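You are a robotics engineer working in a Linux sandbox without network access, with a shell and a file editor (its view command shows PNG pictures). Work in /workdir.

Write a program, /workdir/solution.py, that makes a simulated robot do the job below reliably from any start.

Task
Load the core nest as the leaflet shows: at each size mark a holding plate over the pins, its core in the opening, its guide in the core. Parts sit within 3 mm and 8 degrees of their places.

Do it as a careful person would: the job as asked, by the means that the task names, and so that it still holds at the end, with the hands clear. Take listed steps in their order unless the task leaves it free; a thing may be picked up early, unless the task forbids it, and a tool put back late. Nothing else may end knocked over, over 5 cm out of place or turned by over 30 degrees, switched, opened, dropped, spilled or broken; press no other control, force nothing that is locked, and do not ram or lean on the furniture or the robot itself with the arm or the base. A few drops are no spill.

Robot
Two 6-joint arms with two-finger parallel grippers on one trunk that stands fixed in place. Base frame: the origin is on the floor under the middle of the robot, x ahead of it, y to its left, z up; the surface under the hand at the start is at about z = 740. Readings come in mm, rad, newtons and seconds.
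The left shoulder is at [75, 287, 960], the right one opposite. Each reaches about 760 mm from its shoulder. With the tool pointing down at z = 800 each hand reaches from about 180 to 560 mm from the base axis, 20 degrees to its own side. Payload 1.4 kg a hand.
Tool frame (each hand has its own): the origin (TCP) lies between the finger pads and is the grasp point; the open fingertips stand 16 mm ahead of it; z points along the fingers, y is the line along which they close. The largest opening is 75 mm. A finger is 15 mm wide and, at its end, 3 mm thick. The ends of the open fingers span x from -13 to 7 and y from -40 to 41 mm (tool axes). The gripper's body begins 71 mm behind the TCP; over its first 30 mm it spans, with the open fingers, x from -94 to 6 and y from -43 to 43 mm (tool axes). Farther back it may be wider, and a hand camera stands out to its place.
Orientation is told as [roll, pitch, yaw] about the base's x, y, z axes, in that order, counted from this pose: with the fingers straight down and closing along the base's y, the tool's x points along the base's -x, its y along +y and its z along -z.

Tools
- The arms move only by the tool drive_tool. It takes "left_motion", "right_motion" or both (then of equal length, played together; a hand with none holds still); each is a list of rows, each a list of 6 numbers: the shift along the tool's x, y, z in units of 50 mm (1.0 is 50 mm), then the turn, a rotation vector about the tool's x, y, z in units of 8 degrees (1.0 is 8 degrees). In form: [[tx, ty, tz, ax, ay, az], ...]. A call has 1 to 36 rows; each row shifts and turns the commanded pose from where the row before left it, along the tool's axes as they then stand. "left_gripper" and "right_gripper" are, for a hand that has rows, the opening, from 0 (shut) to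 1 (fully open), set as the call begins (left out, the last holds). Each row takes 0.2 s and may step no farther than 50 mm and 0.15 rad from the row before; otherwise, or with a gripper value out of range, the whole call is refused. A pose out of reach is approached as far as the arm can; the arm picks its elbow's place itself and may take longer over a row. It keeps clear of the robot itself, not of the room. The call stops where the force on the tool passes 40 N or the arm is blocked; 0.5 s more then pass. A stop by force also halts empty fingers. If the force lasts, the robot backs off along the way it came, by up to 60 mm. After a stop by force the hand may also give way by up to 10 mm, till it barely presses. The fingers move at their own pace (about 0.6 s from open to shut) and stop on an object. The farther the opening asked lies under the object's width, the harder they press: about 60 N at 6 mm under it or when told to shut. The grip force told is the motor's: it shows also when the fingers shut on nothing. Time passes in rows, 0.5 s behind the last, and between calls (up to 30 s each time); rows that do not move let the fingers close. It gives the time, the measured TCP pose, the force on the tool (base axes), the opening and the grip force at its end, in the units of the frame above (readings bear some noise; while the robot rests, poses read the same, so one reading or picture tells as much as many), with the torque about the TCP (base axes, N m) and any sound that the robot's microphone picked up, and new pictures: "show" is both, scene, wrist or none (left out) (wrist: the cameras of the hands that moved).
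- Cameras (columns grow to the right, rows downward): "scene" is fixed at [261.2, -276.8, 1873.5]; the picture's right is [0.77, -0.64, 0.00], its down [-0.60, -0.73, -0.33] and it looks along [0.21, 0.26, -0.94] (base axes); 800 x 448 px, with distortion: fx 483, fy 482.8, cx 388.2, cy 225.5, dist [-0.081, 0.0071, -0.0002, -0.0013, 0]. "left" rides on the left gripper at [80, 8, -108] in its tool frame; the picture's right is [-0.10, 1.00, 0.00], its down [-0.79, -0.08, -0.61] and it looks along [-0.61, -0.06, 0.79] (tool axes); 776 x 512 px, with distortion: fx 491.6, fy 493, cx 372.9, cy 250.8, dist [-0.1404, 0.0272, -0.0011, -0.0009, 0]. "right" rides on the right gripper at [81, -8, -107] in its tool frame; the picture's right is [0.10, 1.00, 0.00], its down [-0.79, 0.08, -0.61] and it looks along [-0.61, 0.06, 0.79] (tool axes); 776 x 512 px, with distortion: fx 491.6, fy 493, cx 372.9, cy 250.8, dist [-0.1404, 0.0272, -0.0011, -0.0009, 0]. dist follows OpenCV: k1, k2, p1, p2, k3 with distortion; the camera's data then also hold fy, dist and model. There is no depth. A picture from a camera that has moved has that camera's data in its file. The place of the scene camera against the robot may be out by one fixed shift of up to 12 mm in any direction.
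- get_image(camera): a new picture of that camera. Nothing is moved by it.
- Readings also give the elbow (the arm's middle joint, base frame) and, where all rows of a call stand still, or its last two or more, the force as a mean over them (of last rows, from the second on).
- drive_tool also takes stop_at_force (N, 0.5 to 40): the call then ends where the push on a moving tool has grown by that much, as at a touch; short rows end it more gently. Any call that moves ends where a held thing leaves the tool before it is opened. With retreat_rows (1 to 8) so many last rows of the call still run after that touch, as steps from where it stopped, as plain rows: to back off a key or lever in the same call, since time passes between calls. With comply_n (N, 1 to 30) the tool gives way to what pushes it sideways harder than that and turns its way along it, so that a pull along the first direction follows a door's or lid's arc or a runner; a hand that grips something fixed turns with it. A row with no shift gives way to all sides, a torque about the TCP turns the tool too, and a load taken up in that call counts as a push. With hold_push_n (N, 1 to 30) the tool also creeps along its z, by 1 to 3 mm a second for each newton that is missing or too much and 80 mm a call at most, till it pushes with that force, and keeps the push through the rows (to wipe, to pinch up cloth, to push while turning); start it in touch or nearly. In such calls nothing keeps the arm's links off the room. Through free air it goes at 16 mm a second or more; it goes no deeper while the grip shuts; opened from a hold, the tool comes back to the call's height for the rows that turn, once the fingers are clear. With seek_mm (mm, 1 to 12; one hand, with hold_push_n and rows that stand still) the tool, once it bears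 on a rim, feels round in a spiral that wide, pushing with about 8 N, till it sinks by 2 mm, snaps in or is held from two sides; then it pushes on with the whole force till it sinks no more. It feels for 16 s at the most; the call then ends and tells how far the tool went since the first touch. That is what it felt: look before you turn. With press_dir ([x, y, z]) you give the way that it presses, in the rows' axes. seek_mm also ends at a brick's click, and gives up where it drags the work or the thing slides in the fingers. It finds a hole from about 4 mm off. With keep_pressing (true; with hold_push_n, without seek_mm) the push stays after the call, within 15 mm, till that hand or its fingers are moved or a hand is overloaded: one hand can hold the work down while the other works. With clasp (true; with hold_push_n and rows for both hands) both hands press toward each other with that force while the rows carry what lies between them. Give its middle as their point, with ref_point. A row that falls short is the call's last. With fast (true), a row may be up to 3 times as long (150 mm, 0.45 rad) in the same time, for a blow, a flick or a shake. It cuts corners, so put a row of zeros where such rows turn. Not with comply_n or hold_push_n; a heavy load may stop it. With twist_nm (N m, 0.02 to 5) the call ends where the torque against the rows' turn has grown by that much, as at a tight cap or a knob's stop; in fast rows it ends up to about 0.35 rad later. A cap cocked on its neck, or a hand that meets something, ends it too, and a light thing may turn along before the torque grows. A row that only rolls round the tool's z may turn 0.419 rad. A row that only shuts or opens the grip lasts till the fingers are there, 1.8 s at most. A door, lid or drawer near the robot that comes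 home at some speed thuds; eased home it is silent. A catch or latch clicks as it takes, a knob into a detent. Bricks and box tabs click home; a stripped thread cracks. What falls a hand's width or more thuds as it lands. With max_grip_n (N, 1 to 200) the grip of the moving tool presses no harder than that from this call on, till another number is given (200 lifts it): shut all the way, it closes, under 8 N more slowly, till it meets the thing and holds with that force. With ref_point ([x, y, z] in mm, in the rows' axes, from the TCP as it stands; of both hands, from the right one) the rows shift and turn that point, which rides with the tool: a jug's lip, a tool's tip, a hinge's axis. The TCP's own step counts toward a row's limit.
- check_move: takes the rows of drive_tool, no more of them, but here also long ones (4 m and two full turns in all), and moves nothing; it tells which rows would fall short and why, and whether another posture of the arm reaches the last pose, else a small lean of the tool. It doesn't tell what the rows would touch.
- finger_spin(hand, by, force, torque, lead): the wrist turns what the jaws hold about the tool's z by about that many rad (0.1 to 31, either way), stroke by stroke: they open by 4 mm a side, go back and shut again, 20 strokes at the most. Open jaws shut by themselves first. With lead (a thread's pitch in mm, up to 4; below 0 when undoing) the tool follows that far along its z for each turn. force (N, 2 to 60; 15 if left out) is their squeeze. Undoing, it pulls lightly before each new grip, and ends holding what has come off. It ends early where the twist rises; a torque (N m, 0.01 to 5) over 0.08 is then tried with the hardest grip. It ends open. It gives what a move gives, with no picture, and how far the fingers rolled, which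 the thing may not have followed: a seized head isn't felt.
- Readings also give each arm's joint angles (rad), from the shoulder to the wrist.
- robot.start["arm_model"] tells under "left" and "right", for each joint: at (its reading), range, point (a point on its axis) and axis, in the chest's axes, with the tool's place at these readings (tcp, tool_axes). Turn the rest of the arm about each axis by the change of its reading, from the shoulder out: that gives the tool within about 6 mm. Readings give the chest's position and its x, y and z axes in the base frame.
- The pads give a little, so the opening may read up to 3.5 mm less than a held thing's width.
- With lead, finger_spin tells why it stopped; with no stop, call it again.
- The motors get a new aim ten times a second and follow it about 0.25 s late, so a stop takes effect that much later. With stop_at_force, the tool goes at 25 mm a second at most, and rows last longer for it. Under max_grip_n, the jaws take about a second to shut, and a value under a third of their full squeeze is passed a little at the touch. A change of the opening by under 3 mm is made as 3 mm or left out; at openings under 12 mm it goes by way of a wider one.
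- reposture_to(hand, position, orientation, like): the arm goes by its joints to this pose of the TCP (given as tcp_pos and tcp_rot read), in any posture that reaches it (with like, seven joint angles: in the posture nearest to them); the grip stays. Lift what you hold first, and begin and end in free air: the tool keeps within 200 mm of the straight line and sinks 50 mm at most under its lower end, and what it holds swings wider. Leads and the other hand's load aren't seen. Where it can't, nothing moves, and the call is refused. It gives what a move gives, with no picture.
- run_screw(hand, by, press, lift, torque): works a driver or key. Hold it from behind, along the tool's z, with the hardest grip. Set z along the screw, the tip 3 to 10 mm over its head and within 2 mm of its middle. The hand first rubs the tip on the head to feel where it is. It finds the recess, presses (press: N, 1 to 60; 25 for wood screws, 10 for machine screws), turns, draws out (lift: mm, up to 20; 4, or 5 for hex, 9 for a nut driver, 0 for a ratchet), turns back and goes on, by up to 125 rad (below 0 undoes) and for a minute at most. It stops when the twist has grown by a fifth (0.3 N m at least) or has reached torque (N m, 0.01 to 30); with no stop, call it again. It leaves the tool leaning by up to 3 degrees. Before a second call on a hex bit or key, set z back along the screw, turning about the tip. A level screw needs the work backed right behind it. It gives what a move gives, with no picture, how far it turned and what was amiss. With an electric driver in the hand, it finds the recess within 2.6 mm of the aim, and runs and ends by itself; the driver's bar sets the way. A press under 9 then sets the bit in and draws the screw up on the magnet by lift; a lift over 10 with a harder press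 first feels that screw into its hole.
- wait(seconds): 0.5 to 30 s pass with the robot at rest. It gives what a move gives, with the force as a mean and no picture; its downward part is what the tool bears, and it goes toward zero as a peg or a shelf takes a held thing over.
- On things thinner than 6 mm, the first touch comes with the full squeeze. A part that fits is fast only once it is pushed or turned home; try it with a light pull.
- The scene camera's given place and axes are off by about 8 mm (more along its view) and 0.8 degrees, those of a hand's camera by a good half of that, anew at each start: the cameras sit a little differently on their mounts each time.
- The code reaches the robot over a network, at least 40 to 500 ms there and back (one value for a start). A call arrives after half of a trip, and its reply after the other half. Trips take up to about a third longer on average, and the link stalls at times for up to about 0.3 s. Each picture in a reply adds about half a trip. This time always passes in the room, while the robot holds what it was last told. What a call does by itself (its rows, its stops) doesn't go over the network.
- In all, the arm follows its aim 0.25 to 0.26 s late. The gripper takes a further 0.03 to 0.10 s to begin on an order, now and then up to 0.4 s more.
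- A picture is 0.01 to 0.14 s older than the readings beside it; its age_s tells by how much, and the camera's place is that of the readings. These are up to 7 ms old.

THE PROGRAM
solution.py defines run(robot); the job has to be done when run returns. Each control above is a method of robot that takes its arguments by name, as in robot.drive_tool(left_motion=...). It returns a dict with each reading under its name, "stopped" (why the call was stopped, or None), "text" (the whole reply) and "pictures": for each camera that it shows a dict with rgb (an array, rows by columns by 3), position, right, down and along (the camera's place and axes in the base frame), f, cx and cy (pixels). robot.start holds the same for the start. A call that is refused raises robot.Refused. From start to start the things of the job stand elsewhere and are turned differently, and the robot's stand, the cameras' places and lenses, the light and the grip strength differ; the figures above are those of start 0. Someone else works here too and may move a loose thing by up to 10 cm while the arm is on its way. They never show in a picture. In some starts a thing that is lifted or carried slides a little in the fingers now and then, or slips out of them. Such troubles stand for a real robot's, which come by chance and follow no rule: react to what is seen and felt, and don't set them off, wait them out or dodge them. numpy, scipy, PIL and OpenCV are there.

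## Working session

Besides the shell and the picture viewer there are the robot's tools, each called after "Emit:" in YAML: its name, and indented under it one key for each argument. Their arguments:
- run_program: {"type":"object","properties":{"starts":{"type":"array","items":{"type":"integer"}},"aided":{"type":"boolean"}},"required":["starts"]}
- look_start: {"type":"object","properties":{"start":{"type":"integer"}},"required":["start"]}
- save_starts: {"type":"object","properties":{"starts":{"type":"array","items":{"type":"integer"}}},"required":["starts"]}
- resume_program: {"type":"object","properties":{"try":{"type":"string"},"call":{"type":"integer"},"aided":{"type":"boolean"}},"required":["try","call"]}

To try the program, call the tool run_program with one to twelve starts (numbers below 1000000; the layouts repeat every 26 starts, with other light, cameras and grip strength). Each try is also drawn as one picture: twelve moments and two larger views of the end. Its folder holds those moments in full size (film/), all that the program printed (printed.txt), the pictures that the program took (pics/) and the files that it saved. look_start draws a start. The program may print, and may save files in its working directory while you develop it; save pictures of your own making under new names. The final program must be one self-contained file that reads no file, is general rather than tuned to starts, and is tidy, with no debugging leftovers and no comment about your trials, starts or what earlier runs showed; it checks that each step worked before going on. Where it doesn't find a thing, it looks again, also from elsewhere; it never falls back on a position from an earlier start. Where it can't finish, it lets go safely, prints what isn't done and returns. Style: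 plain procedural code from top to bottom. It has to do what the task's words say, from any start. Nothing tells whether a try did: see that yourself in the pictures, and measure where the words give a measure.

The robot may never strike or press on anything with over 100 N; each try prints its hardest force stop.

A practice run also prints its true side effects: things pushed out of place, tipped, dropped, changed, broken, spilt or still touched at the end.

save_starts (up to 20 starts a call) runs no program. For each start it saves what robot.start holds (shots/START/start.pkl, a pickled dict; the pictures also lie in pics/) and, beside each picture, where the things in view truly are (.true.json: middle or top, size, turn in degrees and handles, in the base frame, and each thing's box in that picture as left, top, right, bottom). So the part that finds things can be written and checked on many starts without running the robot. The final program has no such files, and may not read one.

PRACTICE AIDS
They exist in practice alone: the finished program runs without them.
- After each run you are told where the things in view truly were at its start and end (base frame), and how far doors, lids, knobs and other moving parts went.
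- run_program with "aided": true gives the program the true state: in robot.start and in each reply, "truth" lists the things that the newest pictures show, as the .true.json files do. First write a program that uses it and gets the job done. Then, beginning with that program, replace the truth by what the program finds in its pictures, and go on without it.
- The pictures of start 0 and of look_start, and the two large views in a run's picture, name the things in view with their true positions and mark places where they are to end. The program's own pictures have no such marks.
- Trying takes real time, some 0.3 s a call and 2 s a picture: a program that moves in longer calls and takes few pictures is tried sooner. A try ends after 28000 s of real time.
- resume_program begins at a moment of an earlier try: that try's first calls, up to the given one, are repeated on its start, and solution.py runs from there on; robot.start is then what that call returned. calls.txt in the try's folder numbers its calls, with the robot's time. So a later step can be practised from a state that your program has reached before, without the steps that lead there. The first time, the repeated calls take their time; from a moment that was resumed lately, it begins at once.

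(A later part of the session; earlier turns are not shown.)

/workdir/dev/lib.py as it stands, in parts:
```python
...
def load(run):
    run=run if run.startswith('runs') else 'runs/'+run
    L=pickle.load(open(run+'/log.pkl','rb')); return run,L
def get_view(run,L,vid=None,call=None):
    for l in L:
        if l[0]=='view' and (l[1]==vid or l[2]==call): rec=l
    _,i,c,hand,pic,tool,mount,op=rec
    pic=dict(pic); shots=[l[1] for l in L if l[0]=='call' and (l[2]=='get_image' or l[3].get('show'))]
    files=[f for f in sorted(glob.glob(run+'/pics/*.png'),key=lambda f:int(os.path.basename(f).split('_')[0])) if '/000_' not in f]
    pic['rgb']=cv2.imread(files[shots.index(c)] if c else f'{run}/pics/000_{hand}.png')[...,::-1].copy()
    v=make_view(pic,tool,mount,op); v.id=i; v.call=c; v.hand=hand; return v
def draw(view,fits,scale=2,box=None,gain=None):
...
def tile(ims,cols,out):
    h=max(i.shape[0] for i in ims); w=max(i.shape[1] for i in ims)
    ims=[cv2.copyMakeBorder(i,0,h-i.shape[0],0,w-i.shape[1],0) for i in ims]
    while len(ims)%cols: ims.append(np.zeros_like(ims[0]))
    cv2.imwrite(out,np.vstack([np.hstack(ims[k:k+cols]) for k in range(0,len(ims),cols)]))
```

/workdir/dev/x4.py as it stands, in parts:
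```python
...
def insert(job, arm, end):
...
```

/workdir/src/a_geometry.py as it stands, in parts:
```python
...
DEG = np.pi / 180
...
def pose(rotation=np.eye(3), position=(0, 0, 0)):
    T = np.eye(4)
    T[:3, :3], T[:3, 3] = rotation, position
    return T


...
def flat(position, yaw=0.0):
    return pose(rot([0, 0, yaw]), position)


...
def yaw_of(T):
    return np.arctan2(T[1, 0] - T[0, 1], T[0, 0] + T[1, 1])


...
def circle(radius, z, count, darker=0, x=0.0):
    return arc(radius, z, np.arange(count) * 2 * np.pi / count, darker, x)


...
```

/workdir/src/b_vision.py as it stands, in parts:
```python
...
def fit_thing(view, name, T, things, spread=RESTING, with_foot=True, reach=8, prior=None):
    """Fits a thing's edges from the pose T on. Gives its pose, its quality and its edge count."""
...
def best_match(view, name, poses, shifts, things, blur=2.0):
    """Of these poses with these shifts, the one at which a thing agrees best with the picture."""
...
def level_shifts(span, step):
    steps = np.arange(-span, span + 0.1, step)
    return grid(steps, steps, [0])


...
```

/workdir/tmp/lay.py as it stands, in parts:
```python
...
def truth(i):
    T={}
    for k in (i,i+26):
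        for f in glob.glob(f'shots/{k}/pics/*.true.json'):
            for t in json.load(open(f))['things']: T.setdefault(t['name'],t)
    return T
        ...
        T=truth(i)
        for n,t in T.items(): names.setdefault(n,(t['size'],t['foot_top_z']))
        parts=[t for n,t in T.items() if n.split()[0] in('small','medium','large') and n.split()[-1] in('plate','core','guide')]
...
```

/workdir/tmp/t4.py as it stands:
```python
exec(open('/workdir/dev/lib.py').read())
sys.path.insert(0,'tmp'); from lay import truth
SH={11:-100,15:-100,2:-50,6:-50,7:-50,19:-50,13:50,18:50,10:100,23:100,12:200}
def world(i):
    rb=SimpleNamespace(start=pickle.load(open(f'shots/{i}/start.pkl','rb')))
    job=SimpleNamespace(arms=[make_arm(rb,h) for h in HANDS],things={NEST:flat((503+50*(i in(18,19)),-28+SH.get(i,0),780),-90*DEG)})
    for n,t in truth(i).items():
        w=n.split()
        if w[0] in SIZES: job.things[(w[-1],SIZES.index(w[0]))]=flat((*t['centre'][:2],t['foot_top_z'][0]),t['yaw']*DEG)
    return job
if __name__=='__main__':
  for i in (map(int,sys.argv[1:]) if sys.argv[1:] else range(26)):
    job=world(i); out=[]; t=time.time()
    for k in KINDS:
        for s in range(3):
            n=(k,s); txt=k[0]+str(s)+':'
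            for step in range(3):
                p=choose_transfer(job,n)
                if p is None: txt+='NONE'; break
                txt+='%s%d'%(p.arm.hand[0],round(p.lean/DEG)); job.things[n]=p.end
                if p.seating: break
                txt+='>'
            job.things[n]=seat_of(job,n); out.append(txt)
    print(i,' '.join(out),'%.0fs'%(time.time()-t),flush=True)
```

View /workdir/tmp/a.png

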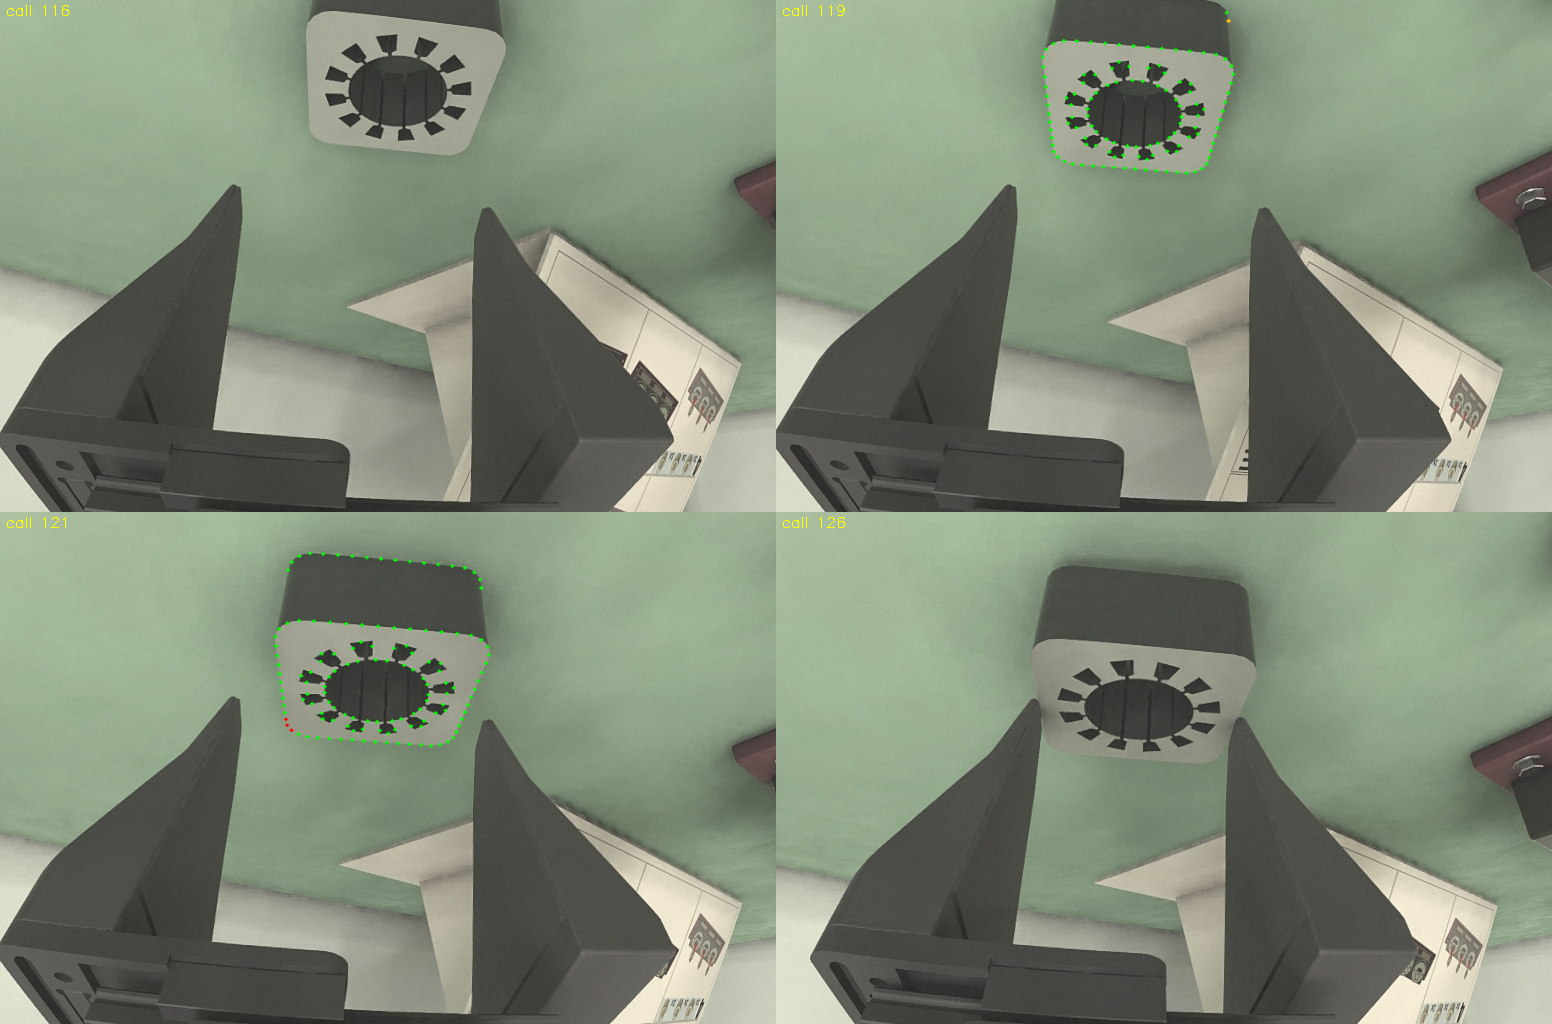

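```bash
cd /workdir; cat > tmp/t5.py <<'EOF'
exec(open('/workdir/dev/lib.py').read())
run,L=load('011_start4')
for c in (116,119,126):
    v=get_view(run,L,call=c); F=[l for l in L if l[0]=='fit' and l[1]==v.id]
    for f in F: print(c,f[2],'from',f[3][:3,3],yaw_of(f[3])/DEG,'to',f[7][:3,3],yaw_of(f[7])/DEG,f[8])
v=get_view(run,L,call=116); n=('core',2)
T0=flat((633.6,-393.2,740.8),33.4*DEG)
for blur in (2,3,4):
  for span,step in ((12,2.4),(12,1.5),(20,2)):
    T=best_match(v,n,[T0],level_shifts(span,step),{},blur); f=fit_thing(v,n,T,{}); print(blur,span,step,T[:3,3],f.pose[:3,3],yaw_of(f.pose)/DEG,f.quality)
ims=[draw(v,[(n,T0,{},True)],1)]
tile(ims,1,'tmp/a.png')
EOF
python3 tmp/t5.py; (python3 tmp/t4.py 0 1 2 3 4 5 6 7 8 9 10 11 12 > tmp/o1.txt &  python3 tmp/t4.py 13 14 15 16 17 18 19 20 21 22 23 24 25 > tmp/o2.txt; wait); cat tmp/o1.txt tmp/o2.txt
```

```text
116 ('core', 2) from [ 621.6 -395.6  740.8] 33.39801474662396 to [ 623.1 -395.6  740.1] 26.181472336750026 0.046153846153846156
119 ('core', 2) from [ 635.4 -395.8  740.5] 33.45774110877058 to [ 636.1 -396.1  741. ] 33.38831461993094 0.9915254237288136
126 ('core', 2) from [ 626.9 -390.1  757.2] 33.9512102754036 to [ 623.9 -392.   761.3] 34.901088335695256 0.075
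2 12 2.4 [ 621.6 -395.6  740.8] [ 623.1 -395.6  740.2] 26.154138769893652 0.06153846153846154
2 12 1.5 [ 621.6 -394.7  740.8] [ 623.1 -395.6  740.2] 26.175835523909438 0.061068702290076333
2 20 2 [ 619.6 -391.2  740.8] [ 621.3 -391.8  743.1] 29.3718765423949 0.05263157894736842
3 12 2.4 [ 621.6 -395.6  740.8] [ 623.1 -395.6  740.2] 26.154138769893652 0.06153846153846154
3 12 1.5 [ 621.6 -394.7  740.8] [ 623.1 -395.6  740.2] 26.175835523909438 0.061068702290076333
3 20 2 [ 619.6 -391.2  740.8] [ 621.3 -391.8  743.1] 29.3718765423949 0.05263157894736842
4 12 2.4 [ 621.6 -393.2  740.8] [ 622.9 -395.7  740.4] 26.1934916891798 0.05343511450381679
4 12 1.5 [ 621.6 -394.7  740.8] [ 623.1 -395.6  740.2] 26.175835523909438 0.061068702290076333
4 20 2 [ 615.6 -385.2  740.8] [ 615.3 -384.9  741. ] 37.811513681909624 0.06766917293233082
0 p0:l0 p1:l20 p2:l0>r0 c0:r0>l0 c1:r28>r16 c2:NONE g0:r0>l0 g1:r20 g2:r0 6s
1 p0:l0 p1:l20 p2:l8>r4 c0:r32>l0 c1:r16 c2:NONE g0:r0>l0 g1:r20 g2:r0 4s
2 p0:l4 p1:l0>r0 p2:l0>r0 c0:r24>l16 c1:r0 c2:r24>r0 g0:r0>l20 g1:r0 g2:r0 9s
3 p0:l0 p1:l20 p2:l0>r0 c0:r36>l0 c1:r16 c2:r40>r0 g0:r0>l0 g1:r20 g2:r0 4s
4 p0:l0 p1:l20 p2:l12>r0 c0:r0>l0 c1:r16 c2:r28>r0 g0:r0>l0 g1:r20 g2:r0 4s
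5 p0:l0 p1:l20 p2:l0>r0 c0:r0>l0 c1:r36>r16 c2:r0 g0:r0>l0 g1:r20 g2:r0 5s
6 p0:l4 p1:l0>r0 p2:l0>r0 c0:r12>l16 c1:r0 c2:r40>r0 g0:r0>l20 g1:r0 g2:r0 9s
7 p0:l4 p1:l0>r0 p2:l4>r0 c0:r24>l16 c1:r0 c2:r32>r0 g0:r0>l20 g1:r0 g2:r0 8s
8 p0:l0 p1:l20 p2:l0>r0 c0:r52>l0 c1:r16 c2:r24>r0 g0:r0>l0 g1:r20 g2:r0 3s
9 p0:l0 p1:l20 p2:l0>r0 c0:r20>l0 c1:r16 c2:NONE g0:r0>l0 g1:r20 g2:r24>r0 5s
10 p0:l0 p1:l0 p2:l24>r0 c0:r0>l0 c1:r12>l0 c2:r36>r0 g0:r0>l0 g1:r0>l0 g2:r0 6s
11 p0:l12 p1:l0>r0 p2:l0>r0 c0:r20 c1:r28>r0 c2:NONE g0:r20 g1:r0 g2:r0 4s
12 p0:l0 p1:l8 p2:l24>l0 c0:r0>l0 c1:r24>l0 c2:r44>l16 g0:r0>l0 g1:l0 g2:r0>l16 8s
13 p0:l0 p1:l12 p2:l0>r0 c0:r0>l0 c1:r24 c2:r32>r0 g0:r0>l0 g1:r24 g2:r0 4s
14 p0:l0 p1:l20 p2:l0>r0 c0:r12>l0 c1:r16 c2:r28>r0 g0:r0>l0 g1:r20 g2:r0 4s
15 p0:l12 p1:l0>r0 p2:l8>r0 c0:r20 c1:r0 c2:r44>r0 g0:r20 g1:r0 g2:r0 3s
16 p0:l0 p1:l20 p2:l12>r0 c0:r20>l0 c1:r36>r16 c2:NONE g0:r0>l0 g1:r20 g2:r0 5s
17 p0:l0 p1:l20 p2:l0>r0 c0:r0>l0 c1:r16 c2:r28>r0 g0:r0>l0 g1:r20 g2:r0 3s
18 p0:l0 p1:l24 p2:l28>r0 c0:r32>l16 c1:r0>l28 c2:NONE g0:r0>l20 g1:r32 g2:r20 14s
19 p0:l0 p1:l0>r0 p2:l32>r0 c0:r28>l28 c1:r24 c2:r32>r0 g0:r0>l28 g1:r24 g2:r0 11s
20 p0:l0 p1:l20 p2:l0>r0 c0:r0>l0 c1:r16 c2:r16 g0:r0>l0 g1:r20 g2:r0 3s
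21 p0:l0 p1:l20 p2:l0>r0 c0:r0>l0 c1:r16 c2:NONE g0:r0>l0 g1:r28>r20 g2:r0 8s
22 p0:l0 p1:l20 p2:l4>r0 c0:r20>l0 c1:r16 c2:r44>r0 g0:r0>l0 g1:r20 g2:r0 4s
23 p0:l0 p1:l0 p2:l24>r0 c0:r0>l0 c1:r20>l0 c2:r48>r0 g0:r0>l0 g1:r0>l0 g2:r0 6s
24 p0:l0 p1:l20 p2:l0>r0 c0:r0>l0 c1:r16 c2:r48>r0 g0:r0>l0 g1:r20 g2:r0 4s
25 p0:l0 p1:l20 p2:l0>r0 c0:r0>l0 c1:r16 c2:NONE g0:r0>l0 g1:r20 g2:r0 3s
```

```bash
cd /workdir; cat > tmp/lay2.py <<'EOF'
import sys; sys.path.insert(0,'tmp')
from lay import *
import cv2
SH={11:-100,15:-100,2:-50,6:-50,7:-50,19:-50,13:50,18:50,10:100,23:100,12:200}
ims=[]
for i in range(26):
    T=truth(i); im=np.full((260,400,3),255,np.uint8)
    P=lambda x,y:(int(200-y/4.5),int(260-x/4))
    nx,ny=503+50*(i in(18,19)),-28+SH.get(i,0)
    cv2.rectangle(im,P(nx-66,ny-214),P(nx+66,ny+214),(0,0,0),1)
    for n,t in T.items():
        w=n.split(); c=t['centre']
        col=(200,0,0) if w[-1]=='plate' else (0,150,0) if w[-1]=='core' else (0,160,220) if w[-1]=='guide' else (0,0,255)
        box=cv2.boxPoints(((c[0],c[1]),tuple(t['size'][:2]),t['yaw']))
        cv2.polylines(im,[np.array([P(*b) for b in box])],True,col,1)
        if col==(0,0,255): cv2.putText(im,'%s %d'%(w[-1][:5],t['foot_top_z'][1]-740),P(c[0],c[1]),0,.3,col)
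        elif w[0] in('small','medium','large'): cv2.putText(im,w[0][0],P(c[0]-8,c[1]+12),0,.3,col)
    cv2.circle(im,P(60,300),3,0,-1); cv2.circle(im,P(60,-300),3,0,-1); cv2.putText(im,str(i),(5,20),0,.7,0,2); cv2.rectangle(im,(0,0),(399,259),(128,128,128))
    ims.append(im)
ims+= [ims[0]*0]*2
cv2.imwrite('tmp/a.png',np.vstack([np.hstack(ims[k:k+4]) for k in range(0,28,4)]))
EOF
python3 tmp/lay2.py; python3 - <<'EOF'
exec(open('/workdir/dev/lib.py').read())
run,L=load('011_start4')
print([l[4] for l in L if l[0]=='call' and l[2]=='get_image'][:1]); print([l[4] for l in L if l[0]=='view'][5])
EOF
```

```text
[]
{'position': array([ 208.2, -307.1, 1067.2]), 'right': array([-0.1,  1. ,  0. ]), 'down': array([0.8, 0.1, 0.6]), 'along': array([ 0.6,  0.1, -0.8]), 'f': 491.6, 'cx': 372.9, 'cy': 250.8, 'fy': 493.0, 'dist': array([-0.1,  0. , -0. , -0. ,  0. ]), 'model': 'radial', 'age_s': 0.027, 'call': 4}
```

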